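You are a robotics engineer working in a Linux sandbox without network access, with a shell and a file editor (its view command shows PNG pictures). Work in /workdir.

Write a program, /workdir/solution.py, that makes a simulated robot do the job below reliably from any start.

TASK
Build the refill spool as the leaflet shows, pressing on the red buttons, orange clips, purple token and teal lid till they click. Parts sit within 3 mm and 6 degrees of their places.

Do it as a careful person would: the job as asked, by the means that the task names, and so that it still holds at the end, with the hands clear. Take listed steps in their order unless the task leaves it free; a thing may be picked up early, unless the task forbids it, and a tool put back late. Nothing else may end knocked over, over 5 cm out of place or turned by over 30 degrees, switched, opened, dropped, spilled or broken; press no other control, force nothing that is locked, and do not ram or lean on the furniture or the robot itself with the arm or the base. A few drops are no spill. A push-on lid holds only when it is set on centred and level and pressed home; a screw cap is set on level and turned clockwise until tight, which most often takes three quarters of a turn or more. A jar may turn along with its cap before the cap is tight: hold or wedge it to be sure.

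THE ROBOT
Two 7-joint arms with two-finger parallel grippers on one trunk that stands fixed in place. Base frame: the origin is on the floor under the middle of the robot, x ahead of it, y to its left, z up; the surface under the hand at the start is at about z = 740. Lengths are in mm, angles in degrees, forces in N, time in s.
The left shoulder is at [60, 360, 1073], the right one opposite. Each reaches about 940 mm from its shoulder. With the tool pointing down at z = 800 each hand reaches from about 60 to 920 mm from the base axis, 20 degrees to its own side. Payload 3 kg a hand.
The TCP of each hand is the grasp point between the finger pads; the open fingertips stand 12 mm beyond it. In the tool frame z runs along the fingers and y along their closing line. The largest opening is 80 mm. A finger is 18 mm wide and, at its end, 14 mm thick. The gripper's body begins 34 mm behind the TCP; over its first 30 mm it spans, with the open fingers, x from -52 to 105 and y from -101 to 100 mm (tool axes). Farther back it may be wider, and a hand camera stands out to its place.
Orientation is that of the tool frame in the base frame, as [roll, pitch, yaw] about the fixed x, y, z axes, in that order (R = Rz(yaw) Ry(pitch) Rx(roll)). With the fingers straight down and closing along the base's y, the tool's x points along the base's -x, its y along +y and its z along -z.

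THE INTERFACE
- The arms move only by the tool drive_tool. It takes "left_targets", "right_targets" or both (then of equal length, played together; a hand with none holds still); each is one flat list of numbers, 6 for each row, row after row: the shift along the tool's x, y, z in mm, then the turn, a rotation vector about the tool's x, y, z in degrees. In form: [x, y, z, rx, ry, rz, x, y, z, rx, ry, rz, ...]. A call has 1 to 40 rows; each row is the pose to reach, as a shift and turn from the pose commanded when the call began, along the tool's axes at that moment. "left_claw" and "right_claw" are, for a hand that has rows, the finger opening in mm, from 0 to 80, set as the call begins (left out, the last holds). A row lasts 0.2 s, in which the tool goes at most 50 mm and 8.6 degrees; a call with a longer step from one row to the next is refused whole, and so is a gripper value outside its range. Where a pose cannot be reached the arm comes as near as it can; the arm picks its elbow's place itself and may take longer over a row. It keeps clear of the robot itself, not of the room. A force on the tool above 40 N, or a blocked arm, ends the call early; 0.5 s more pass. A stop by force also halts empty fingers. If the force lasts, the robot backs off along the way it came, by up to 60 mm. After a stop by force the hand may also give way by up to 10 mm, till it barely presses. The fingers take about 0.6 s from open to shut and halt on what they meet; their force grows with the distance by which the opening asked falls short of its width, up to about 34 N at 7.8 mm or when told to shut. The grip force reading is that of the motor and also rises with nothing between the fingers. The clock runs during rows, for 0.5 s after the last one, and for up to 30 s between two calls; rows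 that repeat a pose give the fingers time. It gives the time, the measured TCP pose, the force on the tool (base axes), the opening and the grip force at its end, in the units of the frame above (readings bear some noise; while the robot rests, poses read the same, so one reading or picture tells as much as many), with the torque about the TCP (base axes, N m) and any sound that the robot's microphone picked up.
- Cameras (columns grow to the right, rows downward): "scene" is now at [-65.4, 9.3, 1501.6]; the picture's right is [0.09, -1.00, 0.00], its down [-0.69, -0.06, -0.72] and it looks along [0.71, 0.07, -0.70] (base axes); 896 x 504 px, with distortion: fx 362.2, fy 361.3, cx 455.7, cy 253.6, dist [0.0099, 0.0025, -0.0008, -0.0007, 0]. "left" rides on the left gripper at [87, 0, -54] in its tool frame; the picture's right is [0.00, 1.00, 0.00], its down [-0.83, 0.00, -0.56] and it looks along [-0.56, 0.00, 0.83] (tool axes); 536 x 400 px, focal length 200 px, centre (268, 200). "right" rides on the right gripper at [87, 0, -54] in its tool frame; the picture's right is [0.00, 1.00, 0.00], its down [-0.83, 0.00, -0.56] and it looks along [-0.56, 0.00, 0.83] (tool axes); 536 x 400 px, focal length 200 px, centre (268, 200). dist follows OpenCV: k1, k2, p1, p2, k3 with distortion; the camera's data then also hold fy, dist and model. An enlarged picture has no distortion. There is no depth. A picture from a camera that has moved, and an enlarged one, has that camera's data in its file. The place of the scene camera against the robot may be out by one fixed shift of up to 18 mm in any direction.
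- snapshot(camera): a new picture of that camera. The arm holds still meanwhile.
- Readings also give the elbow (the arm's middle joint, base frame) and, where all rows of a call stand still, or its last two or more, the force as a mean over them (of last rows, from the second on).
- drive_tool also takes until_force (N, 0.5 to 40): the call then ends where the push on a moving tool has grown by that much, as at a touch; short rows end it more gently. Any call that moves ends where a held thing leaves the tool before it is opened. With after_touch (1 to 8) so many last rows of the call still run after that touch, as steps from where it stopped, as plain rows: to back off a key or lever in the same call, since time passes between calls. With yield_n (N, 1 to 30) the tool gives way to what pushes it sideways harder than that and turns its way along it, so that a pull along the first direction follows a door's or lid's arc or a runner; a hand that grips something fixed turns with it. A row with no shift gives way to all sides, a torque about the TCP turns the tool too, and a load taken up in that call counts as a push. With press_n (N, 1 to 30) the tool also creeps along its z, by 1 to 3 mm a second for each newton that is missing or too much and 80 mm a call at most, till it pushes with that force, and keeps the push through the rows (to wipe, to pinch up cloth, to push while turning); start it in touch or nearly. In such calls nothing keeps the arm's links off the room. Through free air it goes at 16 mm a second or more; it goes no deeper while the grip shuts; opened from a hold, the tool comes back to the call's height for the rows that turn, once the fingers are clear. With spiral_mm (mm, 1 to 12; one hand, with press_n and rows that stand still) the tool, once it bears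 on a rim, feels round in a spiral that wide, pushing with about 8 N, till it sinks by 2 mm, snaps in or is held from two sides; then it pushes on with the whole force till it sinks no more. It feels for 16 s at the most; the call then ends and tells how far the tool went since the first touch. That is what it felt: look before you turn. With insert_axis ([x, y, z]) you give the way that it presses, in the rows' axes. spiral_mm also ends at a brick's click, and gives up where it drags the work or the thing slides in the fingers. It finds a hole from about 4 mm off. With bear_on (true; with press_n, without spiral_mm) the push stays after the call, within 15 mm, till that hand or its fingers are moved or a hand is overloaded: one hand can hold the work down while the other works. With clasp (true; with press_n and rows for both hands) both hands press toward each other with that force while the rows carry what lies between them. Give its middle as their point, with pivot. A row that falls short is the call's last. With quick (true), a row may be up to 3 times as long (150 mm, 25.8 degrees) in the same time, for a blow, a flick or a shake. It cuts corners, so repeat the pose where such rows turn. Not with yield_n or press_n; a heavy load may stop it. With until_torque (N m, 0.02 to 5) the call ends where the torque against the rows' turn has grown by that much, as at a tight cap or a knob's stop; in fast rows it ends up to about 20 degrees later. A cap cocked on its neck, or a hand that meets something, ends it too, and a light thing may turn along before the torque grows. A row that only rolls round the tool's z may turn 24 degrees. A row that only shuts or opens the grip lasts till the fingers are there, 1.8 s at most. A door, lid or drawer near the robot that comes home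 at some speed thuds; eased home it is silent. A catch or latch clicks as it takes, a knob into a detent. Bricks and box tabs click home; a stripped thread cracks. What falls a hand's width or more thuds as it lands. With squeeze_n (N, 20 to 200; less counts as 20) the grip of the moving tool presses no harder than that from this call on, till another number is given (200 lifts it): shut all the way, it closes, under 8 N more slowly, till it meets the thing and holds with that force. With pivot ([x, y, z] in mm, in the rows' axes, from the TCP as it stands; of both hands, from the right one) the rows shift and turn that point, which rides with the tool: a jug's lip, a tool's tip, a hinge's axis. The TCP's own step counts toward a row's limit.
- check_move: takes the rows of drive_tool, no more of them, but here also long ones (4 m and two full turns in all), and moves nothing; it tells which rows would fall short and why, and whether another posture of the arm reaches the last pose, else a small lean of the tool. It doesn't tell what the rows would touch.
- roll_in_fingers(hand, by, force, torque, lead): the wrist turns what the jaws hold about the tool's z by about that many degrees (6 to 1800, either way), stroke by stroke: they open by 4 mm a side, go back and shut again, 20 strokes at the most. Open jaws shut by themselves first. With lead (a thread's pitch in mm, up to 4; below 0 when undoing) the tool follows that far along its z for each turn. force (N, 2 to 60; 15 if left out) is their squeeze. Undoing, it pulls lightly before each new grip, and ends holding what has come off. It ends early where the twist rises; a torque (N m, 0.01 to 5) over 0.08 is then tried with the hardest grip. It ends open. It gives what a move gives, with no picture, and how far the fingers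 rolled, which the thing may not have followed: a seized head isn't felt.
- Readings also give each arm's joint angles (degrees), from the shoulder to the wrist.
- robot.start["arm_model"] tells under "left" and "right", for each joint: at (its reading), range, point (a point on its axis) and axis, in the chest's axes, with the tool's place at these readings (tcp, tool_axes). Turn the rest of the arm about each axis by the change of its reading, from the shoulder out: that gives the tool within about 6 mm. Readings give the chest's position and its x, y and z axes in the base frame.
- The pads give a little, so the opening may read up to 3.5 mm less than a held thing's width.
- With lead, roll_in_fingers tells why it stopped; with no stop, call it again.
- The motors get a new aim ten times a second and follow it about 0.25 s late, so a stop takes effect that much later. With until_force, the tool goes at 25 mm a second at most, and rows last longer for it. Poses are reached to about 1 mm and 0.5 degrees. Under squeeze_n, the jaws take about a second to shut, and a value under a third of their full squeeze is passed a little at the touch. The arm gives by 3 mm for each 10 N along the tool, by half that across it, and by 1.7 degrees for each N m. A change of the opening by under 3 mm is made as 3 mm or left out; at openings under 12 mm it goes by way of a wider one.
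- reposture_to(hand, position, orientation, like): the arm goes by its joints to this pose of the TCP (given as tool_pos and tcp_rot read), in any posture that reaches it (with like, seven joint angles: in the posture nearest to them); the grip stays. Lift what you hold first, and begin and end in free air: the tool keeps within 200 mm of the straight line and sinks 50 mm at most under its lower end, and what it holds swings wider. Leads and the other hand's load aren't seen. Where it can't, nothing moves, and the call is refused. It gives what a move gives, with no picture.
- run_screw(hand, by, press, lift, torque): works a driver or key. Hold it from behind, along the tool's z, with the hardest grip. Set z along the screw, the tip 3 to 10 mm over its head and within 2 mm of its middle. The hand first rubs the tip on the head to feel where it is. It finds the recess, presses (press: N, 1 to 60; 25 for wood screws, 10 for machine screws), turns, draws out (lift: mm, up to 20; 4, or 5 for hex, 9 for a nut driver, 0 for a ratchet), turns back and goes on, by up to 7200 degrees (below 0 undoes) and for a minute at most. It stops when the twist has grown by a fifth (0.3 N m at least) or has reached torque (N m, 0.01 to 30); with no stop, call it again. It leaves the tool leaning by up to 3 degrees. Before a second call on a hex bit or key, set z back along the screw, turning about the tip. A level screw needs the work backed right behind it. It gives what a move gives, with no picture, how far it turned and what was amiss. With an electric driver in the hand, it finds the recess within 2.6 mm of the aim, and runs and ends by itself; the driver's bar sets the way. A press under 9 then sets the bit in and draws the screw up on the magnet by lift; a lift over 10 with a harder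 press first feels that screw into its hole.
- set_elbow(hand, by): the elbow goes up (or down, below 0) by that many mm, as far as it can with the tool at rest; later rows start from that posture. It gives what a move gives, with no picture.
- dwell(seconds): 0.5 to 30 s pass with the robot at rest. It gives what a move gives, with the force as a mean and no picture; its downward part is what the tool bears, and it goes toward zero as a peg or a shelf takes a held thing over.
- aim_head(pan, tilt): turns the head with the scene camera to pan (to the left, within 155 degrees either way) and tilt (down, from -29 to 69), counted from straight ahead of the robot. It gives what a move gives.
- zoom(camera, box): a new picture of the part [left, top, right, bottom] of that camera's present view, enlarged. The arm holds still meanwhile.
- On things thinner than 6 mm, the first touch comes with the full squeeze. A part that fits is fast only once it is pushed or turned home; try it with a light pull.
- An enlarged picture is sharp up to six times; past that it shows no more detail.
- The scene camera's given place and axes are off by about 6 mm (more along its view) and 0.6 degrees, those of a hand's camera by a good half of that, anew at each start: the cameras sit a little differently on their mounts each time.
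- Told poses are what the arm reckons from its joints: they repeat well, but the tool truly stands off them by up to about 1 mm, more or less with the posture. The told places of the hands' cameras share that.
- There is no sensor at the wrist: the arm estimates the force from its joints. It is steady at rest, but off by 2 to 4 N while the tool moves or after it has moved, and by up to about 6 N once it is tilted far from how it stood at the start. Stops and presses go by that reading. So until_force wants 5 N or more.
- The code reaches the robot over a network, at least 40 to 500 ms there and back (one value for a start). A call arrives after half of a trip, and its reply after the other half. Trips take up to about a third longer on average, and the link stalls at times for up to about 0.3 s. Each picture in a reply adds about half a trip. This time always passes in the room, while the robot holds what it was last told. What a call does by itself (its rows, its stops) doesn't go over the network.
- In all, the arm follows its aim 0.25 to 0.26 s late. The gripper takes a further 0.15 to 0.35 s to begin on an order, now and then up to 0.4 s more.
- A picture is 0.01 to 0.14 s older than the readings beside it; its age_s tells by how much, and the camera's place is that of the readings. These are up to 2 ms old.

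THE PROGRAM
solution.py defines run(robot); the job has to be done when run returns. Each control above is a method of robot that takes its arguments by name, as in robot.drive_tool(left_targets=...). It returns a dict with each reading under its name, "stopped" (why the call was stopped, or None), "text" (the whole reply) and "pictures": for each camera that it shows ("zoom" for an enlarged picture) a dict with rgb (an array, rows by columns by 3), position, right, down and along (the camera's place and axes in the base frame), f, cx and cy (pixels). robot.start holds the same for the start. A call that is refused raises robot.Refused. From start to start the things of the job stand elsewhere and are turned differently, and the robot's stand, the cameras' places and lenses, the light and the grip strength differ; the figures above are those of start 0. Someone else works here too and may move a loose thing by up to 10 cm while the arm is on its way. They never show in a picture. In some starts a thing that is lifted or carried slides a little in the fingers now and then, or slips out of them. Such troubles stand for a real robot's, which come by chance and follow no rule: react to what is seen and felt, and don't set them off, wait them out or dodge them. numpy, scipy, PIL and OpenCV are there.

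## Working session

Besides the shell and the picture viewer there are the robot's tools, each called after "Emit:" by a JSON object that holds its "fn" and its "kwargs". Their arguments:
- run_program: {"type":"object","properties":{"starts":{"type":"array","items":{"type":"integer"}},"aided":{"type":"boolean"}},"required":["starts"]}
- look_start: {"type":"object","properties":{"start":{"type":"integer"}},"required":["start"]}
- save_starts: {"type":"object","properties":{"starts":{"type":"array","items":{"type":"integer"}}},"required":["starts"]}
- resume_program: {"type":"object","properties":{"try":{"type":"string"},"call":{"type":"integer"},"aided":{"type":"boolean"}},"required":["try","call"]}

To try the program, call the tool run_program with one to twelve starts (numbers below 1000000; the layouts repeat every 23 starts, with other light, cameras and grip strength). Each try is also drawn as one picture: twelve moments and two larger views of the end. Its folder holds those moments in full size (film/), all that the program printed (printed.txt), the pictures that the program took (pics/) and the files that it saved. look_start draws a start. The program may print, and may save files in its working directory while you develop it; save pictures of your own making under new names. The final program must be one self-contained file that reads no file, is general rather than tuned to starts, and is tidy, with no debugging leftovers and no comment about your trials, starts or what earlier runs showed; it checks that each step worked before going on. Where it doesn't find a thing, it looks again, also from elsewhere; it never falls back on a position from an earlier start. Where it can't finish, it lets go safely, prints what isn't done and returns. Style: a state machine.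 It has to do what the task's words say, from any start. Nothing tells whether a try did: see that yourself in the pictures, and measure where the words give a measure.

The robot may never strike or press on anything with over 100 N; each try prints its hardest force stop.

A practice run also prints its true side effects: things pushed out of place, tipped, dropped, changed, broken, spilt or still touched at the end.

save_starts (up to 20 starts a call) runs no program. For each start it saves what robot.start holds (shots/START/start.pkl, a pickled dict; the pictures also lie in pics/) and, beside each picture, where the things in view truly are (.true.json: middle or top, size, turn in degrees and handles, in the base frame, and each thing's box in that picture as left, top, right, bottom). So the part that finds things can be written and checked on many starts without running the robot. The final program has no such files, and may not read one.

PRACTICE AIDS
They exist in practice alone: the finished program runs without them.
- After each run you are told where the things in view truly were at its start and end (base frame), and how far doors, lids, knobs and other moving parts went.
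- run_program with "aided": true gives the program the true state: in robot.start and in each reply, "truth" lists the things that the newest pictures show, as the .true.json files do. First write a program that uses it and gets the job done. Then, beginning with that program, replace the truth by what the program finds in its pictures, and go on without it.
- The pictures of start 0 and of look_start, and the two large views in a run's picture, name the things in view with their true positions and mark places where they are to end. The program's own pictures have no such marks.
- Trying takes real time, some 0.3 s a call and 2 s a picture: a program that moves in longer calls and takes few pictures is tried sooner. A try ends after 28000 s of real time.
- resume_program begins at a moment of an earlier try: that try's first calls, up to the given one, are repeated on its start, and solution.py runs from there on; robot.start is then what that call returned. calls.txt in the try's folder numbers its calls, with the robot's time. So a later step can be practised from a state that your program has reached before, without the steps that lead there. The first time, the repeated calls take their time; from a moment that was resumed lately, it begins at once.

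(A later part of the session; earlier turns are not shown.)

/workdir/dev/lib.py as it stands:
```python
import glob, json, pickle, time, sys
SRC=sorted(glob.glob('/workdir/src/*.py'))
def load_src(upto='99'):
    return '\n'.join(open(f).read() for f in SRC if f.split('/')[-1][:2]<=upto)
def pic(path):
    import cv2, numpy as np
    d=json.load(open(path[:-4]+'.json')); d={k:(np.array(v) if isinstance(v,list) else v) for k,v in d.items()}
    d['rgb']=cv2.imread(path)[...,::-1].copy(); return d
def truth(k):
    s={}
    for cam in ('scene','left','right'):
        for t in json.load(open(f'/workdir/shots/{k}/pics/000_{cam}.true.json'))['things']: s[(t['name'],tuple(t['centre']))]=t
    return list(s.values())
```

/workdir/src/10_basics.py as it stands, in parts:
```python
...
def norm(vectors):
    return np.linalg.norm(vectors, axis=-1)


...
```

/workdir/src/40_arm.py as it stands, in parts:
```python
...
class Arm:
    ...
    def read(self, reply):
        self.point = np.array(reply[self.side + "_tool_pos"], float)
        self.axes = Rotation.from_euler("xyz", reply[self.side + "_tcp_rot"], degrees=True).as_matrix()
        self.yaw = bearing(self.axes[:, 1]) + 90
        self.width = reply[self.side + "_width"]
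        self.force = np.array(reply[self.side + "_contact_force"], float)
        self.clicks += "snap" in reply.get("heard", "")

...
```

```bash
cd /workdir && cat src/40_arm.py src/50_bench.py
```

```text
# ---------------------------------------------------------------- the arms

FINGER_TIP = 12.0        # how far the fingertips stand beyond the TCP
FULL_STRETCH = 708.0     # shoulder to wrist, a little short of a straight elbow
YAW_RANGE = 145.0        # either way from the middle of the last joint's range
HAND_CAMERA = {"position": vec(87, 0, -54), "right": (0, 1, 0), "down": (-0.83, 0, -0.56),
               "along": (-0.56, 0, 0.83), "f": 200, "cx": 268, "cy": 200,
               "rgb": np.empty((400, 536))}
HAND_BODY = np.vstack([
    block(np.linspace(-20, 20, 6), np.linspace(-101, 101, 26), [-34]),
    block((-31, 31), np.linspace(-101, 101, 26), (-45, -65, -85, -105)),
    block((-55, -42), (-17, 0, 17), (-44, -64)),
    block(np.linspace(72, 107, 5), (-15, 0, 15), [-46]),
    ring(50, -120, 24), ring(50, -160, 24)])


def stance(point, yaw, lean=0.0):
    """A pose of the tool: the TCP, the way that its camera faces from there, and its lean."""
    return vec(*point, yaw, lean)


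def raised(at, by):
    return at + by * np.eye(len(at))[2]


def finger_points(opening):
    near = opening / 2
    one = np.vstack([block((-9, 0, 9), near + vec(0, 7, 14), (FINGER_TIP, -5)),
                     block((-11, 0, 11), near + vec(20, 25), (-20, -30))])
    return one, one * (1, -1, 1)


def gaps(points, columns):
    """How far the points stay from upright cylinders, below 0 inside one."""
    aside = norm(points[:, None, :2] - columns[:, :2]) - columns[:, 2]
    return np.maximum(aside, points[:, None, 2] - columns[:, 3])


class Arm:
    def __init__(self, robot, side):
        self.robot, self.side = robot, side
        sign = 1 if side == "left" else -1
        self.shoulder = vec(60, 360 * sign, 1073)
        self.middle_yaw = 180 - 45 * sign
        self.rest = stance((380, 550 * sign, 1000), 180)
        self.mount = vec(*HAND_CAMERA["position"], 0, 0, 0)
        self.clicks = 0
        self.read(robot.start)
        self.aim = self.point.copy(), self.axes
        self.goal = self.unwound(stance(self.point, self.yaw))

    def read(self, reply):
        self.point = np.array(reply[self.side + "_tool_pos"], float)
        self.axes = Rotation.from_euler("xyz", reply[self.side + "_tcp_rot"], degrees=True).as_matrix()
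        self.yaw = bearing(self.axes[:, 1]) + 90
        self.width = reply[self.side + "_width"]
        self.force = np.array(reply[self.side + "_contact_force"], float)
        self.clicks += "snap" in reply.get("heard", "")

    def wrist(self, at):
        """The middle of the wrist at a stance."""
        along = tool_axes(*at[3:])[:, 2]
        flange = at[:3] - 207 * along
        outward = flange - self.shoulder
        outward -= along * (outward @ along)
        return flange - 88 * outward / norm(outward)

    def stretch(self, at):
        return norm(self.wrist(at) - self.shoulder)

    def twist(self, at):
        return wrap(at[3] - self.middle_yaw - bearing(at[:3] - self.shoulder))

    def unwound(self, at):
        yaw = self.middle_yaw + bearing(at[:3] - self.shoulder) + self.twist(at)
        return stance(at[:3], yaw, at[4])

    def reaches(self, at):
        return self.stretch(at) <= FULL_STRETCH and abs(self.twist(at)) <= YAW_RANGE

    def drawn_in(self, at, stretch=FULL_STRETCH - 5):
        """The stance, moved level toward the shoulder as far as it takes to be within stretch."""
        at = at.copy()
        while self.stretch(at) > stretch:
            at[:3] -= 4 * heading(bearing(at[:3] - self.shoulder))
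        return at

    def clearance(self, at, opening, columns):
        """The least gap between the hand, with its wrist, and the columns."""
        columns = columns[norm(columns[:, :2] - at[:2]) - columns[:, 2] < 150 + 4 * abs(at[4])]
        points = np.vstack([HAND_BODY, *finger_points(opening)]) @ tool_axes(*at[3:]).T + at[:3]
        return min(gaps(points, columns).min(initial=99),
                   gaps(self.wrist(at)[None], columns).min(initial=199) - 70)

    def drive(self, stances, opening=None, **options):
        """Run through the stances, one a row. Tells whether the call was stopped."""
        point, axes = self.aim
        rows = [np.r_[(at[:3] - point) @ axes, turn_between(axes, tool_axes(*at[3:]))]
                for at in stances]
        options[self.side + "_targets"] = [float(value) for value in np.concatenate(rows)]
        if opening is not None:
            options[self.side + "_claw"] = float(np.clip(opening, 0, 80))
        reply = self.robot.drive_tool(**options)
        self.read(reply)
        self.goal = stances[-1].copy()
        if reply["stopped"]:
            self.goal[2] = self.point[2]
        self.aim = self.goal[:3].copy(), tool_axes(*self.goal[3:])
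        return bool(reply["stopped"])

    def settle(self):
        """In free air the tool stands where it is aimed, bar the joints' friction."""
        point, axes = self.aim
        miss, twist = self.point - point, turn_between(axes, self.axes)
        if norm(miss) > 10 or norm(twist) > 4:
            raise Setback(f"the {self.side} hand did not get where it was sent")
        self.aim = (point + miss * np.where(abs(miss) > 1.6, 1, 0.3),
                    axes @ turn(twist * np.where(abs(twist) > 1, 1, 0.1)))

    def go(self, at, opening=None, step=45):
        """Move straight through free air."""
        at = self.unwound(at)
        start = stance(self.aim[0], *self.goal[3:])
        count = int(np.ceil(max(norm((at - start)[:3]) / step, norm((at - start)[3:]) / 7.5)))
        shares = np.r_[(np.arange(count) + 0.5) / max(count, 1), 1]
        for first in range(0, len(shares), 40):
            if self.drive([start + (at - start) * share for share in shares[first:first + 40]], opening):
                raise Setback(f"the {self.side} hand was stopped on its way")
        self.settle()

    def resume(self):
        """Take up the measured pose after a move that ended somewhere else."""
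        lean = np.degrees(np.arcsin(self.axes[:, 2] @ heading(self.yaw)))
        self.goal = self.unwound(stance(self.point, self.yaw, lean))
        self.aim = self.point.copy(), self.axes

    def travel(self, at, height, opening=None, step=45):
        """Go up to the height, across, and down; the hand turns well short of the table's back."""
        def lifted(low):
            return raised(low, max(0, height - low[2]))

        if self.goal[2] < height - 3:
            self.go(lifted(self.goal), step=step)
        if abs(self.unwound(at)[3] - self.goal[3]) + abs(at[4] - self.goal[4]) > 20:
            for end in (self.goal, lifted(at)):
                beyond = norm((end - stance(self.shoulder, 0))[:2]) - 790
                if beyond > 0:
                    self.go(end - stance((beyond + 20) * heading(bearing(end[:3] - self.shoulder)), 0), step=step)
        self.go(lifted(at), opening, step)
        if at[2] < height:
            self.go(at, step=step)

    def feel_round(self, radius):
        """Search in a spiral, pressing lightly, until what is under the hand sinks in."""
        self.drive([self.goal], press_n=10, spiral_mm=radius)
        self.resume()

    def push(self, force):
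        """Press down on what the hand touches with that force, and ease off."""
        at = self.goal.copy()
        self.drive([raised(at, -depth) for depth in np.arange(2, 31, 2)], until_force=force)
        self.drive([stance((*at[:2], self.point[2]), *at[3:])])

    def set_fingers(self, opening):
        self.drive([stance(self.aim[0], *self.goal[3:])], opening)

    def lower(self, z, force=8, step=4):
        """Feel straight down to z. Tells whether the hand met something."""
        at = self.goal.copy()
        for _ in range(4):
            before = self.point[2]
            count = int(np.clip(np.ceil((self.aim[0][2] - z) / step), 1, 40))
            levels = np.linspace(self.aim[0][2], z, count + 1)[1:]
            if not self.drive([stance((*at[:2], level), *at[3:]) for level in levels], until_force=force):
                return False
            if before - self.point[2] < 1:
                break
        return True

    def picture(self, points):
        """An enlarged view of the points from the hand's camera, with the fingers hidden."""
        box = zoom_box(HAND_CAMERA | {"position": self.mount[:3]}, (points - self.point) @ self.axes)
        picture = self.robot.zoom(camera=self.side, box=box)["pictures"]["zoom"]
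        view = View(picture["rgb"], picture, self.point, self.axes, self.mount)
        view.hide([finger @ self.axes.T + self.point for finger in finger_points(self.width)], 4)
        return view


# ---------------------------------------------------------------- the bench and the plans

LARGEST_FIRST = (COLLAR, COIL, SLEEVE, LID, CARTRIDGE, BUTTON, TOKEN, CLIP, STAVE)
FIT_LEANS = (0, 6, -6)
MOVE_LEANS = (0, 10, 20, 30, 40, 45, 50)


@dataclass(eq=False)
class Move:
    """One part to take somewhere: to a seat on the spool, or else to a spot on the table."""
    part: Part
    arm: Arm
    grip: Grip
    lean: float
    goal: np.ndarray
    seat: Part = None
    cost: float = 0

    def opening(self, spare):
        return min(80, self.grip.width + spare)

    def stance_at(self, at):
        """The tool's pose when it holds the part at a pose."""
        cos, sin, _ = heading(abs(self.lean))
        tips = place(vec(self.grip.x, self.grip.y, self.grip.tips), at)
        return stance(tips + (FINGER_TIP * cos + 9 * sin) * UP, at[3] + self.grip.yaw, self.lean)


class Bench:
    """What is known of the table and the things on it."""

    def __init__(self, arms):
        self.arms = arms
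        self.table = 740.0
        self.border = None                  # the table top's outline
        self.others = np.empty((0, 4))      # columns of things that are no parts, like the leaflet
        self.base = None
        self.loose = []
        self.fitted = []                    # these two in the frame of the post flange
        self.seats = [Part(kind, seat.copy()) for kind, seats in LEAFLET for seat in seats]
        self.avoid = []                     # (arm, yaw) of grasps that came to nothing

    def spool(self, at=None, fitted=None):
        """The parts of the spool, in the base frame."""
        at = self.base.at if at is None else at
        return [Part(BASE, at)] + [Part(part.kind, compose(at, part.at))
                                   for part in (self.fitted if fitted is None else fitted)]

    def wanted(self, kind):
        return sum(seat.kind is kind for seat in self.seats)

    def of_kind(self, kind):
        return [part for part in self.loose if part.kind is kind]

    def find_flanges(self, view):
        flanges = detect(view, BASE, 2, self.table, FLOATING)
        if len(flanges) < 2:
            raise Setback("the two flanges are not both in sight")
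        view.clear[:] = 1
        fits = [orient(view, COLLAR, flange.at, FLOATING) for flange in flanges]
        collar = int(fits[1][0] > fits[0][0])
        flanges[collar] = Part(COLLAR, fits[collar][1])
        for flange in flanges:
            flange.at[:2] = view.on_level(view.project(flange.at[None, :3]), self.table)[0, :2]
            flange.at[2] = self.table
        self.base, self.loose = flanges[1 - collar], [flanges[collar]]
        self.base.at[3] = wrap(self.base.at[3] + 90, 90) - 90

    def take_stock(self, view):
        """Bring the loose parts up to date; one that is out of sight is taken to have stayed."""
        for part in self.spool():
            view.hide(part.solids(), 2)
        for kind in LARGEST_FIRST:
            unseen = []
            for part in self.of_kind(kind):
                quality, at = refine(view, kind, part.at, 4, UPRIGHT)
                if quality > 0.6 and patch_scores(view, kind, at, np.zeros((1, 3)), 3)[0] > 0.5:
                    part.at = at
                    view.hide(part.solids())
                else:
                    unseen.append(part)
                    self.loose.remove(part)
            count = self.wanted(kind) - len(self.of_kind(kind))
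            found = detect(view, kind, count, self.table) if count else []
            unseen = [old for old in unseen if all(norm((old.at - new.at)[:2]) > 15 for new in found)]
            self.loose += (found + unseen)[:count]

    def map_table(self, view):
        """Find the table's outline, and whatever stands on it that take_stock did not explain."""
        _, labels, stats, _ = cv2.connectedComponentsWithStats(view.mask("table"))
        top = (labels == 1 + stats[1:, cv2.CC_STAT_AREA].argmax()).astype(np.uint8)
        outline = cv2.convexHull(cv2.findNonZero(top))
        self.border = view.on_level(outline[:, 0], self.table)[:, :2].astype(np.float32)
        rest = cv2.fillConvexPoly(np.zeros_like(top), outline, 1) & ~top & view.clear
        count, labels = cv2.connectedComponents(cv2.morphologyEx(rest, cv2.MORPH_OPEN, np.ones((9, 9))))
        self.others = np.empty((0, 4))
        for label in range(1, count):
            spots = view.on_level(np.argwhere(labels == label)[::7, ::-1], self.table)[:, :2]
            spots = np.unique(np.round(spots / 12) * 12, axis=0)
            top = self.table + min(np.ptp(spots, axis=0).max() + 12, 400)
            spots = spots[spots[:, 0] < WORK_AREA[1, 0] + 50]
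            self.others = np.vstack([self.others, np.c_[spots, np.tile((8, top), (len(spots), 1))]])

    def obstacles(self, without=None, spool=None):
        """Columns of everything on the table, with a margin on what is not known exactly."""
        spool = self.spool() if spool is None else spool
        return np.vstack([self.others]
                         + [part.columns() for part in spool if without is not self.base]
                         + [part.columns() + (0, 0, 4, 1) for part in self.loose if part is not without])

    def free_spots(self, radius, obstacles):
        """Places on the table with room of that radius around them."""
        spots = block(*(np.arange(low, high, 15) for low, high in WORK_AREA.T), [self.table])
        spots = spots[gaps(spots, obstacles).min(1) > radius]
        return spots[[cv2.pointPolygonTest(self.border, tuple(spot[:2]), True) > radius for spot in spots]]

    def effort(self, arm, at, opening, obstacles):
        """How awkward a stance is; infinite where the hand can't be."""
        if not arm.reaches(at):
            return np.inf
        gap = arm.clearance(at, opening, obstacles)
        if gap < 1:
            return np.inf
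        return (max(0, 10 - gap) / 3 + max(0, arm.stretch(at) - 670) / 15
                + (arm.twist(at) / 90) ** 2 + abs(at[4]) / 3)

    def best_move(self, part, goal, leans, seat=None):
        """The easiest way to take a part to a goal, turned any way that comes to the same."""
        kind = part.kind
        obstacles = self.obstacles(without=part)
        turns = range(0, 360, kind.symmetry or 15) if seat else (0,)
        best, known = None, {}
        for arm, lean, grip in product(self.arms, leans, kind.grips if seat else kind.deep_grips):
            move = Move(part, arm, grip, lean, goal, seat)
            start = move.stance_at(part.at)
            taking = self.effort(arm, start, move.opening(16), obstacles)
            if taking == np.inf:
                continue
            taking += sum(3 for other, yaw in self.avoid if other is arm and abs(wrap(yaw - start[3])) < 35)
            for yaw in turns:
                end = raised(move.stance_at(goal + pose(0, 0, 0, yaw)), kind.release if seat else 0)
                key = arm, grip.width, *np.round(arm.unwound(end))
                if key not in known:
                    known[key] = self.effort(arm, end, move.opening(10), obstacles)
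                cost = taking + known[key] + abs(arm.unwound(end)[3] - arm.unwound(start)[3]) / 120
                if cost < (best.cost if best else np.inf):
                    best = Move(part, arm, grip, lean, goal + pose(0, 0, 0, yaw), seat, cost)
        return best

    def best_fit(self, parts, seats):
        """The easiest way to take one of the parts straight to one of the seats."""
        for leans in ((0,), FIT_LEANS):
            moves = [self.best_move(part, compose(self.base.at, seat.at), leans, seat)
                     for part in parts for seat in seats]
            if any(moves):
                return min(filter(None, moves), key=lambda move: move.cost)

    def best_shift(self, part, site):
        """A move to a spot nearby that is off the spool's site and within both reaches needed."""
        seats = [seat for seat in self.seats if seat.kind is part.kind]
        obstacles = self.obstacles(without=part, spool=self.spool() + self.spool(site, self.fitted + self.seats))
        spots = self.free_spots(part.kind.radius + 25, obstacles)
        at_ease = [[arm.stretch(stance(spot + 30 * UP, 0)) < FULL_STRETCH - 25
                    and any(arm.stretch(stance(raised(compose(site, seat.at), 30)[:3], 0)) < FULL_STRETCH for seat in seats)
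                    for arm in self.arms] for spot in spots]
        spots = spots[np.any(at_ease, axis=1) & (norm(spots - part.at[:3]) > 20)]
        spots = spots[gaps(spots, np.vstack([p.columns() for p in self.spool(site, [])])).min(1) > part.kind.radius + 40]
        for spot in sorted(spots, key=lambda spot: norm(spot - part.at[:3]))[:40]:
            move = self.best_move(part, pose(*spot, part.at[3]), MOVE_LEANS)
            if move:
                return move

    def in_the_way(self, site):
        """The loose parts that would be under the spool there, or too near it to be taken."""
        return [part for part in self.loose
                if gaps(site[None, :3], part.columns()).min() < 88 + (6 if part.kind.height > 15 else 24)]

    def best_site(self):
        """Where to build: each seat in reach of its part's arm, with little to clear away."""
        def trouble(site):
            far = 0
            for seat in self.seats:
                sides = {part.at[1] < -120 for part in self.of_kind(seat.kind)}
                arm = self.arms[sides == {True}]
                far += arm.stretch(stance(raised(compose(site, seat.at), 20)[:3], 0)) > FULL_STRETCH - 3
            moved = norm((site - self.base.at)[:4])
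            return (2 * far + sum(0.5 + part.kind.radius / 10 for part in self.in_the_way(site))
                    + moved / 150 + (moved > 0))

        spots = self.free_spots(100, np.vstack([self.others, [(0, 0, 0, 0)]]))
        spots = spots[norm(spots - self.base.at[:3]) < 160]
        yaws = self.base.at[3] + vec(0, -15, 15, 30)
        return min([self.base.at] + [pose(*spot, yaw) for spot in spots for yaw in yaws], key=trouble)
```

```bash
cd /workdir && cat src/60_job.py; ls src dev; cat dev/build.py
```

```text
# ---------------------------------------------------------------- the job

MOST_SETBACKS = 5


class State(Enum):
    MEASURE = auto()
    SURVEY = auto()
    PLAN = auto()
    PICK = auto()
    SET_DOWN = auto()
    FIT = auto()
    PRESS = auto()
    CHECK = auto()
    RECOVER = auto()
    GIVE_UP = auto()
    DONE = auto()


class Job:
    def __init__(self, robot):
        self.robot = robot
        self.arms = [Arm(robot, "left"), Arm(robot, "right")]
        self.bench = Bench(self.arms)
        self.scene_mount = np.zeros(6)
        self.calibrated = False
        self.site = None
        self.move = None
        self.held = None
        self.first_seen = None
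        self.clicks_before = 0
        self.setbacks = 0

    def run(self):
        state = State.MEASURE
        while state is not State.DONE:
            try:
                state = getattr(self, state.name.lower())()
            except (Setback, self.robot.Refused) as setback:
                print("Setback:", setback)
                state = State.RECOVER

    # -- looking

    def park(self):
        for arm in self.arms:
            if norm((arm.goal - arm.rest)[:3]) > 5:
                arm.travel(arm.rest, self.bench.table + 170)

    def scene(self):
        """The whole table as the scene camera sees it, with the arms out of the way."""
        self.park()
        whole = self.robot.start["pictures"]["scene"]
        (near, right), (far, left) = WORK_AREA + [[20, 20], [-40, -20]]
        middle = (left + right) / 2
        boxes = [zoom_box(whole, block((near, far), sides, self.bench.table + vec(0, 60)))
                 for sides in ((middle - 10, left), (right, middle + 10))]
        return mosaic([self.robot.zoom(camera="scene", box=box)["pictures"]["zoom"] for box in boxes],
                      self.scene_mount)

    @staticmethod
    def close_up(arm, part, reach):
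        levels = (0,) if part.kind.radius > 80 else (0, part.kind.height)
        return arm.picture(place(turned(*((part.kind.radius + reach, z) for z in levels)), part.at))

    def look_from(self, arm, part, yaw, height):
        """Bring the hand's camera to look down on a large part, from the side toward yaw."""
        at = stance(part.at[:3] + height * UP + (0.68 * (height + 54) - 87) * heading(yaw), yaw)
        arm.travel(arm.drawn_in(at), self.bench.table + 130)

    def measure_spool(self, arm, reach=10):
        """Fix the spool's pose from where the hand is."""
        bench = self.bench
        kind = assembly(bench.fitted)
        level = 50 if any(part.kind is COLLAR for part in bench.fitted) else 0
        view = arm.picture(ring(88 + reach, level) + bench.base.at[:3])
        if self.held is not None:
            view.hide(Part(self.move.part.kind, self.in_hand()).solids(), 6)
        quality, at = locate(view, kind, bench.base.at, reach)
        if quality < 0.4:
            raise Setback("the spool is not where it was seen")
        bench.base.at = at
        return view

    # -- holding

    def in_hand(self):
        """The pose of the part that is held."""
        return compose(pose(*self.move.arm.point, self.move.arm.yaw), self.held)

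    def stance_to_put(self, at):
        """The tool's pose that has the held part at a pose."""
        yaw = at[3] - self.held[3]
        return stance(at[:3] - spin(yaw) @ self.held[:3], yaw, self.move.lean)

    def see_hold(self, guess):
        """The quality and pose of the held part's fit in a picture, in the frame of the hand."""
        move, arm = self.move, self.move.arm
        if abs(arm.width - move.grip.width) > 4:
            raise Setback(f"the {move.part.kind.name} is not between the fingers")
        view = self.close_up(arm, Part(move.part.kind, self.in_hand()), 8)
        view.reframe(arm.point, arm.axes @ tool_axes(0, move.lean).T)
        return refine(view, move.part.kind, guess, 2, (2, 0.3, 1, 0.5, 0, 2))

    def check_hold(self):
        """See that the part sits between the fingers as it did when it was taken."""
        self.see_hold(self.first_seen[1])

    # -- the states

    def measure(self):
        """Find the flanges, feel the table's height, and calibrate the three cameras on them."""
        bench = self.bench
        view = self.scene()
        bench.find_flanges(view)
        flanges = [bench.base] + bench.of_kind(COLLAR)
        seen = [(sighting(view, flange, 10)[0], flange) for flange in flanges]
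        self.scene_mount = calibrate(seen, self.scene_mount, (15, 15, 15, 0.5, 0.5, 0.5), (5, 5, 0, 5, 0, 0))[0]
        bench.take_stock(view)
        bench.map_table(view)
        self.feel_table()
        for arm, flange in zip(self.arms, flanges):
            flange.at[2] = bench.table
            toward = bearing(arm.shoulder - flange.at[:3])
            sightings = []
            for yaw, height in ((0, 180), (70, 130), (0, 110), (-70, 130)):
                self.look_from(arm, flange, toward + yaw, height)
                reach = 20 if sightings else 45
                match, at = sighting(self.close_up(arm, flange, reach), flange, reach)
                flange.at[[0, 1, 3]] = at[[0, 1, 3]]
                sightings.append((match, flange))
            arm.mount, quality = calibrate(sightings, arm.mount, (8, 8, 8, 0.5, 0.5, 0.5), UPRIGHT)
            if quality < 0.5:
                raise Setback(f"the {arm.side} camera's pictures do not agree")
            self.park()
        self.scene_mount = calibrate(seen, np.zeros(6), (15, 15, 15, 0.5, 0.5, 0.5), np.zeros(6))[0]
        bench.loose = flanges[1:]
        self.calibrated = True
        return State.SURVEY

    def feel_table(self):
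        bench = self.bench
        obstacles = bench.obstacles() + (0, 0, 25, 0)
        options = [(bench.effort(arm, at, 0, obstacles), arm, at) for arm in self.arms
                   for at in (stance(spot + FINGER_TIP * UP, 180) for spot in bench.free_spots(35, obstacles)[::3])]
        _, arm, at = min(options, key=lambda option: option[0] + norm((option[2] - bench.base.at[:5])[:2]) / 100)
        arm.travel(raised(at, 30), bench.table + 170, opening=0)
        if not arm.lower(at[2] - 25, step=2):
            raise Setback("the table is not where it should be")
        bench.table = arm.point[2] - FINGER_TIP
        arm.go(raised(arm.goal, 30))
        arm.go(raised(arm.goal, 120), opening=80)
        if arm is not self.arms[0]:
            self.park()

    def survey(self):
        bench = self.bench
        view = self.scene()
        kind = assembly(bench.fitted)
        quality, at = locate(view, kind, bench.base.at, 8)
        if quality < 0.4:
            quality, at = orient(view, kind, search(view, kind, bench.base.at, 115, 4)[1])
        if quality < 0.4:
            raise Setback("the spool is not in sight")
        if norm((at - bench.base.at)[:4]) > 4:
            bench.base.at = at
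        bench.take_stock(view)
        bench.map_table(view)
        return State.PLAN

    def plan(self):
        bench = self.bench
        if not bench.seats:
            return State.DONE
        if not bench.fitted:
            if self.site is None:
                self.site = bench.best_site()
            if norm((self.site - bench.base.at)[:2]) > 5:
                blockers = bench.in_the_way(self.site)
                self.move = (bench.best_shift(blockers[0], self.site) if blockers
                             else bench.best_move(bench.base, self.site, MOVE_LEANS))
                return State.PICK if self.move else State.GIVE_UP
        kind = bench.seats[0].kind
        parts = bench.of_kind(kind)
        self.move = bench.best_fit(parts, [seat for seat in bench.seats if seat.kind is kind])
        for part in parts:
            self.move = self.move or bench.best_shift(part, bench.base.at)
        if self.move and self.move.seat:
            self.move.seat.at[3] = self.move.goal[3] - bench.base.at[3]
        return State.PICK if self.move else State.GIVE_UP

    def pick(self):
        bench, move = self.bench, self.move
        arm, part, kind = move.arm, move.part, move.part.kind
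        large = kind.radius > 50
        if large and move.seat:
            self.look_from(arm, bench.base, bearing(arm.shoulder - bench.base.at[:3]), 170)
            self.measure_spool(arm)
        over = raised(move.stance_at(part.at), 150 if large else 75)
        arm.travel(over, bench.table + 130, move.opening(16))
        quality, at = locate(self.close_up(arm, part, 14), kind, part.at, 12)
        if quality < 0.5:
            bench.loose = [other for other in bench.loose if other is not part]
            raise Setback(f"the {kind.name} is not where it was seen")
        part.at = at
        grasp = move.stance_at(at)
        arm.go(raised(grasp, kind.height - move.grip.tips + 15))
        if arm.lower(grasp[2]):
            raise Setback(f"the fingers met something over the {kind.name}")
        arm.settle()
        arm.set_fingers(0)
        self.held = pose(*(at[:3] - arm.point) @ spin(arm.yaw), at[3] - arm.yaw)
        self.held[1] = ((at[:3] - grasp[:3]) @ spin(grasp[3]))[1]
        if kind.oblong:
            self.held[3] = -move.grip.yaw
        self.first_seen = self.see_hold(self.held)
        return State.FIT if move.seat else State.SET_DOWN

    def carry(self, to):
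        """Take the held part over everything on its way to a pose."""
        bench, move, arm = self.bench, self.move, self.move.arm
        kind, start = move.part.kind, self.in_hand()
        obstacles = bench.obstacles(without=move.part)
        way = np.linspace(start[:3], to[:3], 40)
        near = (norm(way[:, None, :2] - obstacles[:, :2]) - obstacles[:, 2]).min(0)
        floor = max(obstacles[near < kind.radius + 10, 3].max(initial=bench.table) + 15, to[2])
        hand = obstacles[(near < 125) & (obstacles[:, 3] < bench.table + 120), 3].max(initial=0) - 10
        height = max(floor + arm.point[2] - start[2], hand + abs(move.lean))
        arm.travel(self.stance_to_put(to), height, step=20 if kind is COIL else 30)

    def let_go(self):
        move, arm = self.move, self.move.arm
        arm.set_fingers(move.opening(10))
        self.held = None
        arm.go(raised(arm.goal, 40), step=20)

    def set_down(self):
        move, arm = self.move, self.move.arm
        self.carry(raised(move.goal, 10))
        self.check_hold()
        arm.lower(self.stance_to_put(move.goal)[2] - 0.5, step=2)
        move.part.at = pose(*self.in_hand()[:2], self.bench.table, self.in_hand()[3])
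        self.let_go()
        return State.SURVEY

    def seated(self):
        """The pose that the part of the present move has in its seat."""
        return compose(self.bench.base.at, self.move.seat.at)

    def fit(self):
        move, arm, kind = self.move, self.move.arm, self.move.part.kind
        small = kind.radius < 50
        self.carry(raised(self.seated(), kind.entry + (45 if small else 10)))
        self.check_hold()
        if small:
            self.measure_spool(arm)
        home = self.stance_to_put(self.seated())
        enough = home[2] + (kind.entry / 2 if kind.clicks else kind.entry - 12 if kind.release else 1.5)
        arm.go(stance((*home[:2], arm.goal[2]), *home[3:]))
        self.clicks_before = arm.clicks
        for shift in [vec(0, 0, 0), *ring(1, 0, 4), *ring(2, 0, 6)]:
            arm.go(raised(home, kind.entry + 4) + stance(shift, 0))
            arm.lower(home[2] + kind.release - 3, force=10, step=2)
            if kind.clicks and arm.point[2] > enough:
                arm.feel_round(3)
            if arm.point[2] < enough:
                self.proud = arm.point[2] - home[2]
                self.let_go()
                return State.PRESS if kind.clicks or kind.release else State.CHECK
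            arm.go(raised(arm.goal, 5))
        raise Setback(f"the {kind.name} does not go into its place")

    def press(self):
        """Press on the part with shut fingers, till it clicks or is felt to be home."""
        arm, kind = self.move.arm, self.move.part.kind
        at = self.seated()
        top = at[:3] + kind.height * UP + kind.press_radius * heading(bearing(arm.point - at[:3]))
        home = stance(top + FINGER_TIP * UP, *arm.goal[3:])
        arm.go(raised(home, self.proud + 10), opening=0)
        arm.lower(home[2] - 8, step=2)

        def is_home():
            return arm.point[2] < home[2] + 2 and (arm.clicks > self.clicks_before or not kind.clicks)

        for force in (15, 22, 22, 30, 30, 38, 38):
            if not is_home():
                arm.push(force)
        done, proud = is_home(), arm.point[2] - home[2]
        arm.go(raised(arm.goal, 30), step=20)
        if not done or proud < -3:
            raise Setback(f"the {kind.name} is not home: {proud:.1f} mm")
        return State.CHECK

    def check(self):
        bench, move, arm = self.bench, self.move, self.move.arm
        others = np.vstack([part.columns() for part in bench.spool()])
        bench.loose.remove(move.part)
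        bench.seats.remove(move.seat)
        bench.fitted.append(move.seat)
        self.look_from(arm, bench.base, arm.goal[3], 170)
        view = self.measure_spool(arm)
        view.screens = others
        refine(view, move.part.kind, self.seated(), 3, (3, 3, 0, 6, 0, 0))
        return State.SURVEY

    def recover(self):
        """Draw the hands up from whatever they met, and put back a part that is still held."""
        self.setbacks += 1
        if self.setbacks > MOST_SETBACKS + 3:
            return State.GIVE_UP
        for arm in self.arms:
            arm.read(self.robot.dwell(seconds=0.5))
            arm.resume()
        move = self.move
        if self.held is not None and abs(move.arm.width - move.grip.width) > 4:
            self.held = None
            move.arm.set_fingers(move.opening(16))
        if self.held is not None:
            self.move = Move(move.part, move.arm, move.grip, move.lean, move.part.at)
            return State.SET_DOWN
        if self.setbacks > MOST_SETBACKS:
            return State.GIVE_UP
        return State.SURVEY if self.calibrated else State.MEASURE

    def give_up(self):
        print("Not done:", ", ".join(seat.kind.name for seat in self.bench.seats))
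        return State.DONE


def run(robot):
    Job(robot).run()
dev:
ba1.py
ba2.py
ba3.py
base0.py
build.py
cals0.pkl
cams_collar.pkl
cams_post.pkl
exp_park.py
lg.sh
lib.py
meas.py
mont.py
ov.py
rv.py
t1.py
t2.py
t3.py
t_mask.py
t_plan.py
t_scene.py
wrap.py

src:
10_basics.py
20_parts.py
30_vision.py
40_arm.py
50_bench.py
60_job.py
"""python3 dev/build.py [clean | dev [run_dir call]]"""
exec(open('/workdir/dev/lib.py').read())
src=''.join(open(f).read() for f in SRC)
if sys.argv[1:2]!=['clean']:
    blob=None
    if len(sys.argv)>3:
        d=pickle.load(open(f'{sys.argv[2]}/state_{sys.argv[3]}.pkl','rb'))[1]
        whole=pickle.load(open('/workdir/shots/%s/start.pkl'%sys.argv[4],'rb'))['pictures']['scene'] if len(sys.argv)>4 else pickle.load(open('/workdir/shots/%d/start.pkl'%int(sys.argv[2].split('start')[1].split('_')[0]),'rb'))['pictures']['scene']
        blob=pickle.dumps((d,{k:v for k,v in whole.items() if k!='rgb'},int(sys.argv[3])))
    src+=open('/workdir/dev/wrap.py').read()+f'\n_RESUME = {blob!r}\n'
open('/workdir/solution.py','w').write(src)
compile(src,'solution.py','exec'); print('built',len(src.split('\n')),'lines')
```

```bash
cd /workdir && cat dev/wrap.py dev/lib.py dev/t_plan.py dev/lg.sh dev/rv.py; ls runs
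```

```text
# ======================= development only =======================
import pickle as _pk, time as _tm, traceback as _tb, sys as _sys
np.set_printoptions(precision=2, suppress=True, linewidth=200)
_LOG = open("log.txt", "w")
def _log(*a):
    print(*a, file=_LOG, flush=True)

def _strip(r):
    r = dict(r)
    if "pictures" in r:
        r["pictures"] = {k: {a: b for a, b in v.items() if a != "rgb"} for k, v in r["pictures"].items()}
    return r

class _Recorder:
    def __init__(s, robot):
        s.robot, s.start, s.Refused, s.n, s.t = robot, robot.start, robot.Refused, 0, 0
        s.f = open("rec.pkl", "wb"); _pk.dump(("start", {}, _strip(robot.start)), s.f)
        if _RESUME:
            s.n = _pk.loads(_RESUME)[2]
            for _ in range(s.n): _pk.dump(("start", {}, _strip(robot.start)), s.f)
    def __getattr__(s, name):
        def call(**k):
            r = getattr(s.robot, name)(**k); s.n += 1
            _pk.dump((name, k, _strip(r)), s.f); s.f.flush()
            s.t = r.get("t", s.t)
            if name == "zoom": _log(f"    #{s.n} zoom", k["camera"], k["box"])
            else:
                side = "left" if "left_targets" in k or k.get("hand") == "left" else "right"
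                extra = [l for l in r["text"].split("\n") if not l.startswith(("t:", "left", "right", "chest", "head"))]
                _log(f"    #{s.n} t{s.t:.0f} {side[0]} n{len(k.get(side + '_targets', [])) // 6}", {a: b for a, b in k.items() if "targets" not in a} or "",
                     np.array(r[side + "_tool_pos"]), "yaw%.1f" % r[side + "_tcp_rot"][2], "F", np.array(r[side + "_contact_force"]), "w", r[side + "_width"], "el%.0f" % r[side + "_elbow"][2], " ".join(extra).replace("the force on the tool changed by as much as was asked", "FORCE")[:330])
            return r
        return call

def _trace(owner, name, show):
    fn = getattr(owner, name) if isinstance(owner, type) else owner[name]
    def wrapped(*a, **k):
        t = _tm.process_time(); r = fn(*a, **k); msg = show(a, r)
        if msg: _log(f"  {name}:", msg, "(%.1fs)" % (_tm.process_time() - t) if _tm.process_time() - t > 1 else "")
        return r
    setattr(owner, name, wrapped) if isinstance(owner, type) else owner.__setitem__(name, wrapped)

def _fmt_move(m):
    return m and f"{m.part.kind.name} {m.part.at[:4]} {m.arm.side} grip({m.grip.yaw},{m.grip.x:.0f},{m.grip.y:.0f}) lean {m.lean} -> {m.goal[:4]} seat={m.seat is not None} cost {m.cost:.1f}"
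_trace(globals(), "orient", lambda a, r: f"{a[1].name} q{r[0]:.2f} {r[1][:4]}")
_trace(globals(), "locate", lambda a, r: _sys._getframe(2).f_code.co_name not in ("orient", "<listcomp>") and f"{a[1].name} q{r[0]:.2f} {r[1][:4]} d {(r[1] - a[2])[:4]}")
_trace(globals(), "refine", lambda a, r: _sys._getframe(2).f_code.co_name not in ("orient", "locate", "<genexpr>", "take_stock") and f"{a[1].name} q{r[0]:.2f} {r[1]} d {(r[1] - a[2])}")
_trace(globals(), "calibrate", lambda a, r: f"{r[0]} q{r[1]:.2f} {[p.at[:4] for p in dict.fromkeys(p for _, p in a[0])]}")
_trace(Bench, "take_stock", lambda a, r: " ".join(f"{p.kind.name.split()[-1][:4]}({p.at[0]:.0f},{p.at[1]:.0f},{p.at[3]:.0f})" for p in a[0].loose))
_trace(Bench, "best_site", lambda a, r: f"{r[:4]}")
_trace(Bench, "map_table", lambda a, r: f"{len(a[0].others)} tops {np.unique(a[0].others[:, 3] - a[0].table)}")
_trace(Job, "plan", lambda a, r: f"{r} {_fmt_move(a[0].move)}")
_trace(Job, "feel_table", lambda a, r: f"{a[0].bench.table:.2f}")
def _state(name):
    fn = getattr(Job, name)
    def wrapped(job):
        _log(f"== {name} #{job.robot.n} t{job.robot.t:.0f} {job.move.part.kind.name if job.move else ''}")
        if name in ("survey", "pick", "fit"):
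            _pk.dump((name, _freeze(job)), open(f"state_{job.robot.n}.pkl", "wb"))
        try: return fn(job)
        except Setback as e:
            _log("  SETBACK", e); raise
    setattr(Job, name, wrapped)
def _freeze(job):
    b = job.bench; P = lambda ps: [(p.kind.name, p.at) for p in ps]
    return dict(table=b.table, border=b.border, others=b.others, base=b.base.at, loose=P(b.loose), fitted=P(b.fitted), seats=P(b.seats), scene=job.scene_mount, site=job.site,
                arms=[(a.mount, a.aim, a.goal) for a in job.arms])
def _thaw(job, d):
    K = {k.name: k for k in LARGEST_FIRST}; P = lambda ps: [Part(K[n], at) for n, at in ps]; b = job.bench
    b.table, b.border, b.others, b.base = d["table"], d["border"], d["others"], Part(BASE, d["base"])
    b.loose, b.fitted, b.seats = P(d["loose"]), P(d["fitted"]), P(d["seats"]); job.scene_mount, job.site = d["scene"], d["site"]
    for p in b.fitted + b.seats: p.at[2] = dict(LEAFLET)[p.kind][0][2]
    for a, (m, aim, goal) in zip(job.arms, d["arms"]): a.mount, a.aim, a.goal = m, aim, goal
for _s in State:
    if _s is not State.DONE: _state(_s.name.lower())

def run(robot):
    job = Job(_Recorder(robot))
    try:
        if _RESUME:
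            d, whole, _ = _pk.loads(_RESUME)
            job.robot.start = dict(robot.start, pictures={"scene": dict(whole, rgb=np.empty((504, 896, 3)))})
            _thaw(job, d); job.measure = lambda: State.SURVEY; job.calibrated = True
        job.run()
    except Exception:
        _log(_tb.format_exc()); print(_tb.format_exc()[-900:])
    print("fitted", len(job.bench.fitted), "of 16")
    _log("END t", job.robot.t, "cpu", _tm.process_time())
import glob, json, pickle, time, sys
SRC=sorted(glob.glob('/workdir/src/*.py'))
def load_src(upto='99'):
    return '\n'.join(open(f).read() for f in SRC if f.split('/')[-1][:2]<=upto)
def pic(path):
    import cv2, numpy as np
    d=json.load(open(path[:-4]+'.json')); d={k:(np.array(v) if isinstance(v,list) else v) for k,v in d.items()}
    d['rgb']=cv2.imread(path)[...,::-1].copy(); return d
def truth(k):
    s={}
    for cam in ('scene','left','right'):
        for t in json.load(open(f'/workdir/shots/{k}/pics/000_{cam}.true.json'))['things']: s[(t['name'],tuple(t['centre']))]=t
    return list(s.values())
exec(open('/workdir/dev/lib.py').read()); exec(load_src('60'))
np.set_printoptions(precision=1,suppress=True,linewidth=200)
def draw(view,parts,k=1):
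    im=cv2.resize(view.rgb.clip(0,255).astype(np.uint8),None,fx=k,fy=k,interpolation=cv2.INTER_CUBIC)
    for p in parts:
        P,_,_=edges(view,p.kind,p.at)
        for u,v in (view.project(place(P,p.at))+.5)*k-.5: cv2.circle(im,(int(round(u)),int(round(v))),0 if k<2 else 1,(255,255,0) if p.kind.colours[0]!='white' else (255,0,0),-1)
    return im
class R: pass
if __name__=='__main__':
  for k in map(int,sys.argv[1:]):
    r=R(); r.start=pickle.load(open(f'/workdir/shots/{k}/start.pkl','rb')); job=Job(r); b=job.bench
    tiles=[pic(f'/workdir/runs/007_start{k}/pics/00{j}_zoom.png') for j in (3,4)]
    v=mosaic(tiles,np.zeros(6)); t0=time.time()
    b.find_flanges(v); fl=[b.base]+b.loose; T=truth(k)
    seen=[(sighting(v,f,10)[0],f) for f in fl]
    for f in fl:
        t=[t for t in T if t['name']==f.kind.name][0]; assert norm(f.at[:2]-t['centre'][:2])<40 and abs(wrap(f.at[3]-t['yaw']))<5,(f.at,t); f.at=pose(*t['centre'][:2],740,t['yaw'])
    m,q=calibrate(seen,np.zeros(6),(15,15,15,.5,.5,.5),np.zeros(6))
    v=mosaic(tiles,m); t1=time.time(); b.take_stock(v); b.map_table(v); t2=time.time()
    e=[]
    for p in b.loose:
        c=[t for t in T if t['name']==p.kind.name]
        if c:
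            t=min(c,key=lambda t:norm(t['centre'][:2]-p.at[:2])); at=p.at[:2]-(3.2*heading(p.at[3])[:2] if p.kind is STAVE else 0)
            e.append((norm(at-t['centre'][:2]),abs(wrap(p.at[3]-t['yaw'],p.kind.symmetry)) if p.kind.symmetry else 0))
    print('START',k,m,'q%.2f'%q,'n',len(b.loose),'maxerr',np.max(e,0),'%.1f %.1f'%(t1-t0,t2-t1),'others',len(b.others),np.unique(b.others[:,3]))
    im=draw(v,b.loose+[b.base])
    for c in b.others: cv2.circle(im,tuple(int(x) for x in v.project(vec(c[0],c[1],740))),2,(0,255,0),-1)
    cv2.imwrite(f'/workdir/pics/s{k}.png',im[...,::-1])
    out=[]
    for i in range(30):
        t0=time.time(); s=job.plan(); m=job.move
        if s!=State.PICK: out.append(str(s)); break
        out.append(f"{m.part.kind.name.split()[-1][:4]}:{m.arm.side[0]}{m.lean or ''}"+('' if m.seat else f"->{m.goal[[0,1,3]]}")+f"/{m.cost:.0f}"+(f"({time.time()-t0:.0f}s)" if time.time()-t0>2 else ''))
        if m.seat: b.loose.remove(m.part); b.seats.remove(m.seat); b.fitted.append(m.seat)
        else: m.part.at=m.goal
    print('   ',' '.join(out))
#!/bin/bash
# usage: lg.sh run [from-regex [n]]
f=$(ls -d /workdir/runs/$1*)/log.txt
sed -e 's/; the commanded pose now lies on the row.s line, as far along as the tool got//' -e 's/stopped in row/stop/' -e "s/'until_force'/uf/" -e "s/'left_claw'/claw/" -e "s/'right_claw'/claw/" -e 's/  */ /g' -e 's/ el[0-9]* / /' $f | grep -v "zoom\|take_stock\|map_table\|stance_to_put" | awk -v r="${2:-.}" -v n="${3:-60}" '$0~r{p=1} p&&n-->0' | cut -c1-${W:-170}
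# helpers to replay views of a run
exec(open('/workdir/dev/lib.py').read())
exec(load_src('55'))
import os, re
np.set_printoptions(precision=2, suppress=True, linewidth=200)
KINDS={k.name:k for k in LARGEST_FIRST}
class Run:
    def __init__(s, d):
        s.d=glob.glob(f'/workdir/runs/{d}*')[0] if not os.path.isdir(d) else d
        s.rec=[]; f=open(s.d+'/rec.pkl','rb')
        while True:
            try: s.rec.append(pickle.load(f))
            except Exception: break
        files=sorted(glob.glob(s.d+'/pics/*_zoom.png'),key=lambda p:int(os.path.basename(p).split('_')[0]))
        zs=[i for i,r in enumerate(s.rec) if r[0]=='zoom']
        s.files=dict(zip(zs,files[len(files)-len(zs):]))
        s.states={int(re.findall(r'state_(\d+)',p)[0]):p for p in glob.glob(s.d+'/state_*.pkl')}
    def state(s,n):
        ks=[k for k in s.states if k<=n] or [min(s.states)]
        return pickle.load(open(s.states[max(ks)],'rb'))[1]
    def tool(s,n,side):
        for i in range(n,-1,-1):
            r=s.rec[i][2]
            if side+'_tool_pos' in r:
                return np.array(r[side+'_tool_pos'],float), Rotation.from_euler('xyz',r[side+'_tcp_rot'],degrees=True).as_matrix(), r[side+'_width']
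    def view(s,n):
        cam=s.rec[n][1]['camera']; st=s.state(n); p=pic(s.files[n])
        if cam=='scene':
            n0=n if s.rec[n+1][0]=='zoom' and s.rec[n+1][1]['camera']=='scene' else n-1
            return mosaic([pic(s.files[n0]),pic(s.files[n0+1])],st['scene'])
        point,axes,w=s.tool(n,cam)
        v=View(p['rgb'],p,point,axes,st['arms'][cam=='right'][0])
        v.hide([f@axes.T+point for f in finger_points(w)],4)
        return v
def overlay(v,items,out,scale=1,crop=None):
    im=np.clip(v.rgb,0,255).astype(np.uint8).copy()
    im[v.clear==0]=(im[v.clear==0]*0.7+(0,50,0)).astype(np.uint8)
    im=cv2.resize(im,None,fx=scale,fy=scale,interpolation=cv2.INTER_CUBIC)
    for kind,at in items:
        pts,nor,t=edges(v,kind,at); m=Match(v,kind,at,2); near=m.good.copy(); near[near]=abs(m.misses(at))<max(1,0.4*v.pixels_per_mm(at[:3]))
        for p,g in zip(v.project(place(pts,at)),near):
            cv2.circle(im,tuple(np.round((p+.5)*scale*16-8).astype(int)),24,(0,255,0) if g else (255,255,0),-1,cv2.LINE_AA,4)
    if crop is not None: im=im[crop[1]*scale:crop[3]*scale,crop[0]*scale:crop[2]*scale]
    if out: cv2.imwrite(out,im[...,::-1])
    return im
def side_by_side(ims,out,cols=2):
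    h=max(i.shape[0] for i in ims); w=max(i.shape[1] for i in ims)
    ims=[np.pad(i,((0,h-i.shape[0]),(0,w-i.shape[1]),(0,0))) for i in ims]
    ims+= [np.zeros_like(ims[0])]*(-len(ims)%cols)
    cv2.imwrite(out,np.vstack([np.hstack(ims[i:i+cols]) for i in range(0,len(ims),cols)])[...,::-1])
def fits_in_log(R,name):
    """(call, pose, state) of the hand-camera fits of a kind in a run's log"""
    L=open(R.d+'/log.txt').read().split('\n'); out=[]; state=''
    for i,l in enumerate(L):
        if l.startswith('=='): state=l.split()[1]
        m=re.match(r'\s+#(\d+) zoom (left|right)',L[i-1])
        if m and re.match(r'\s+(locate|refine): '+name,l):
            a,d=[np.array(x.split(),float) for x in re.findall(r'\[([^\]]*)\]',l)[:2]]
            out.append((int(m.group(1)),np.r_[a,0,0][:6],np.r_[d,0,0][:6],state))
    return out
def soft(v,k,at):
    m=Match(v,k,at,0.8*v.pixels_per_mm(at[:3])); s=np.zeros(len(m.good)); s[m.good]=np.exp(-0.5*(m.misses(at)/max(0.6,0.25*v.pixels_per_mm(at[:3])))**2)
    return share(s,m.clear)
def fit_params(K,p,steps,cases,rounds=3):
    p=list(p)
    def score(p):
        k=K(*p); return np.mean([soft(v,k,refine(v,k,at,1,sp)[1]) for v,at,sp in cases])
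    best=score(p); print('start',best)
    for r in range(rounds):
        for i,s in enumerate(steps):
            for sg in (1,-1):
                while s:
                    q=list(p); q[i]+=sg*s/2**r; sc=score(q)
                    if sc>best+1e-4: best,p=sc,q
                    else: break
        print(best,np.array(p))
    return p
001_start0
003_start0
004_start0
005_start0
006_start0
007_start0
007_start1
007_start10
007_start11
007_start2
007_start3
007_start4
007_start5
007_start6
007_start7
007_start8
007_start9
008_start0
009_start0
010_start0
011_start0
012_start0
013_start0
014_start0
015_start0
016_start0
017_start0
```

View /workdir/start0/pics/000_scene.png

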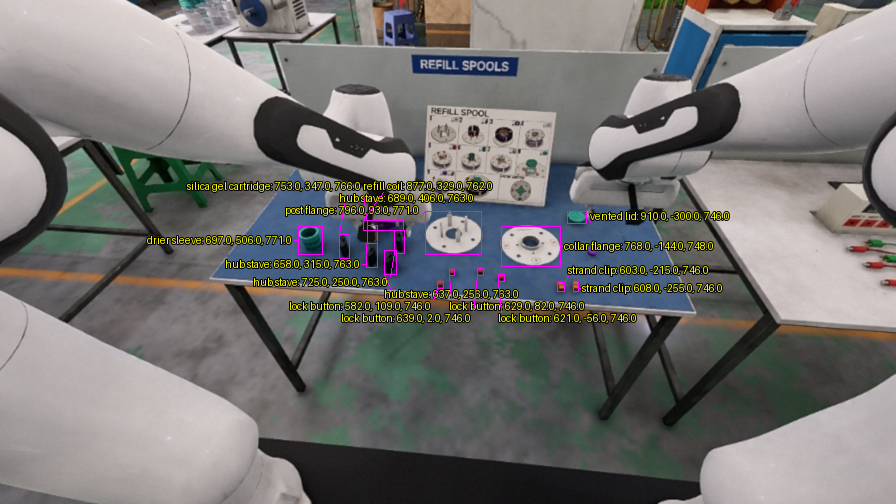

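```bash
cd /workdir && python3 - <<'E'
exec(open('/workdir/dev/lib.py').read())
import numpy as np
for k in range(12):
    T=truth(k); s=[]
    for t in T:
        if t['name'] in('silica gel cartridge','vented lid','refill coil','drier sleeve','post flange','collar flange','colour token'):
            c=np.array(t['centre']); sh=np.array([60,360*np.sign(c[1]),1073])
            s.append(f"{t['name'].split()[-1][:4]}({c[0]:.0f},{c[1]:.0f})/{np.linalg.norm(c-sh):.0f}")
    print(k,' '.join(sorted(set(s))))
for t in truth(11): print(t['name'],t['centre'],t['yaw'])
E
```

```text
0 cart(753,347)/758 coil(877,329)/875 flan(768,-144)/808 flan(796,93)/839 lid(910,-300)/913 slee(697,506)/720
1 cart(894,516)/902 coil(790,310)/795 flan(783,-117)/829 flan(791,96)/834 lid(922,-306)/924 slee(801,486)/810
2 cart(821,482)/830 coil(773,307)/780 flan(800,81)/847 flan(805,-141)/842 lid(816,-312)/825 slee(727,508)/747
3 cart(892,490)/896 coil(849,291)/851 flan(793,67)/845 flan(819,-141)/854 lid(923,-296)/925 slee(802,517)/816
4 cart(867,522)/878 coil(859,292)/860 flan(782,-138)/822 flan(794,89)/839 lid(796,-343)/806 slee(758,440)/765
5 cart(858,524)/871 coil(805,324)/808 flan(786,-151)/822 flan(787,117)/824 lid(932,-249)/938 slee(755,485)/768
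6 cart(949,398)/941 coil(795,338)/798 flan(778,82)/827 flan(786,-138)/826 lid(868,-321)/873 slee(830,526)/844
7 cart(852,510)/863 coil(811,330)/813 flan(822,108)/858 flan(829,-121)/868 lid(873,-299)/878 slee(773,510)/789
8 cart(864,482)/869 coil(837,330)/837 flan(761,106)/804 flan(781,-112)/829 lid(821,-299)/831 slee(749,513)/768
9 cart(925,393)/918 coil(780,332)/785 flan(775,109)/816 flan(826,-150)/858 lid(735,-338)/750 slee(700,492)/720
10 cart(825,471)/832 coil(847,348)/846 flan(762,-127)/808 flan(783,130)/817 lid(903,-303)/906 slee(735,525)/758
11 cart(936,502)/939 coil(787,329)/791 flan(764,91)/812 flan(803,-144)/839 lid(897,-326)/899 slee(731,508)/751
post flange [764.0, 91.0, 771.0] -112.0
hub stave [614.0, 254.0, 763.0] -112.0
hub stave [596.0, 314.0, 763.0] -84.0
hub stave [722.0, 444.0, 763.0] -88.0
hub stave [649.0, 361.0, 763.0] -93.0
refill coil [787.0, 329.0, 762.0] -96.0
collar flange [803.0, -144.0, 748.0] -85.0
drier sleeve [731.0, 508.0, 771.0] -117.0
silica gel cartridge [936.0, 502.0, 766.0] -116.0
lock button [593.0, 132.0, 746.0] -97.0
lock button [591.0, 72.0, 746.0] -68.0
lock button [595.0, -10.0, 746.0] -115.0
lock button [621.0, -144.0, 746.0] -120.0
vented lid [897.0, -326.0, 746.0] -70.0
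strand clip [586.0, -227.0, 746.0] -115.0
strand clip [673.0, -199.0, 746.0] -113.0
```

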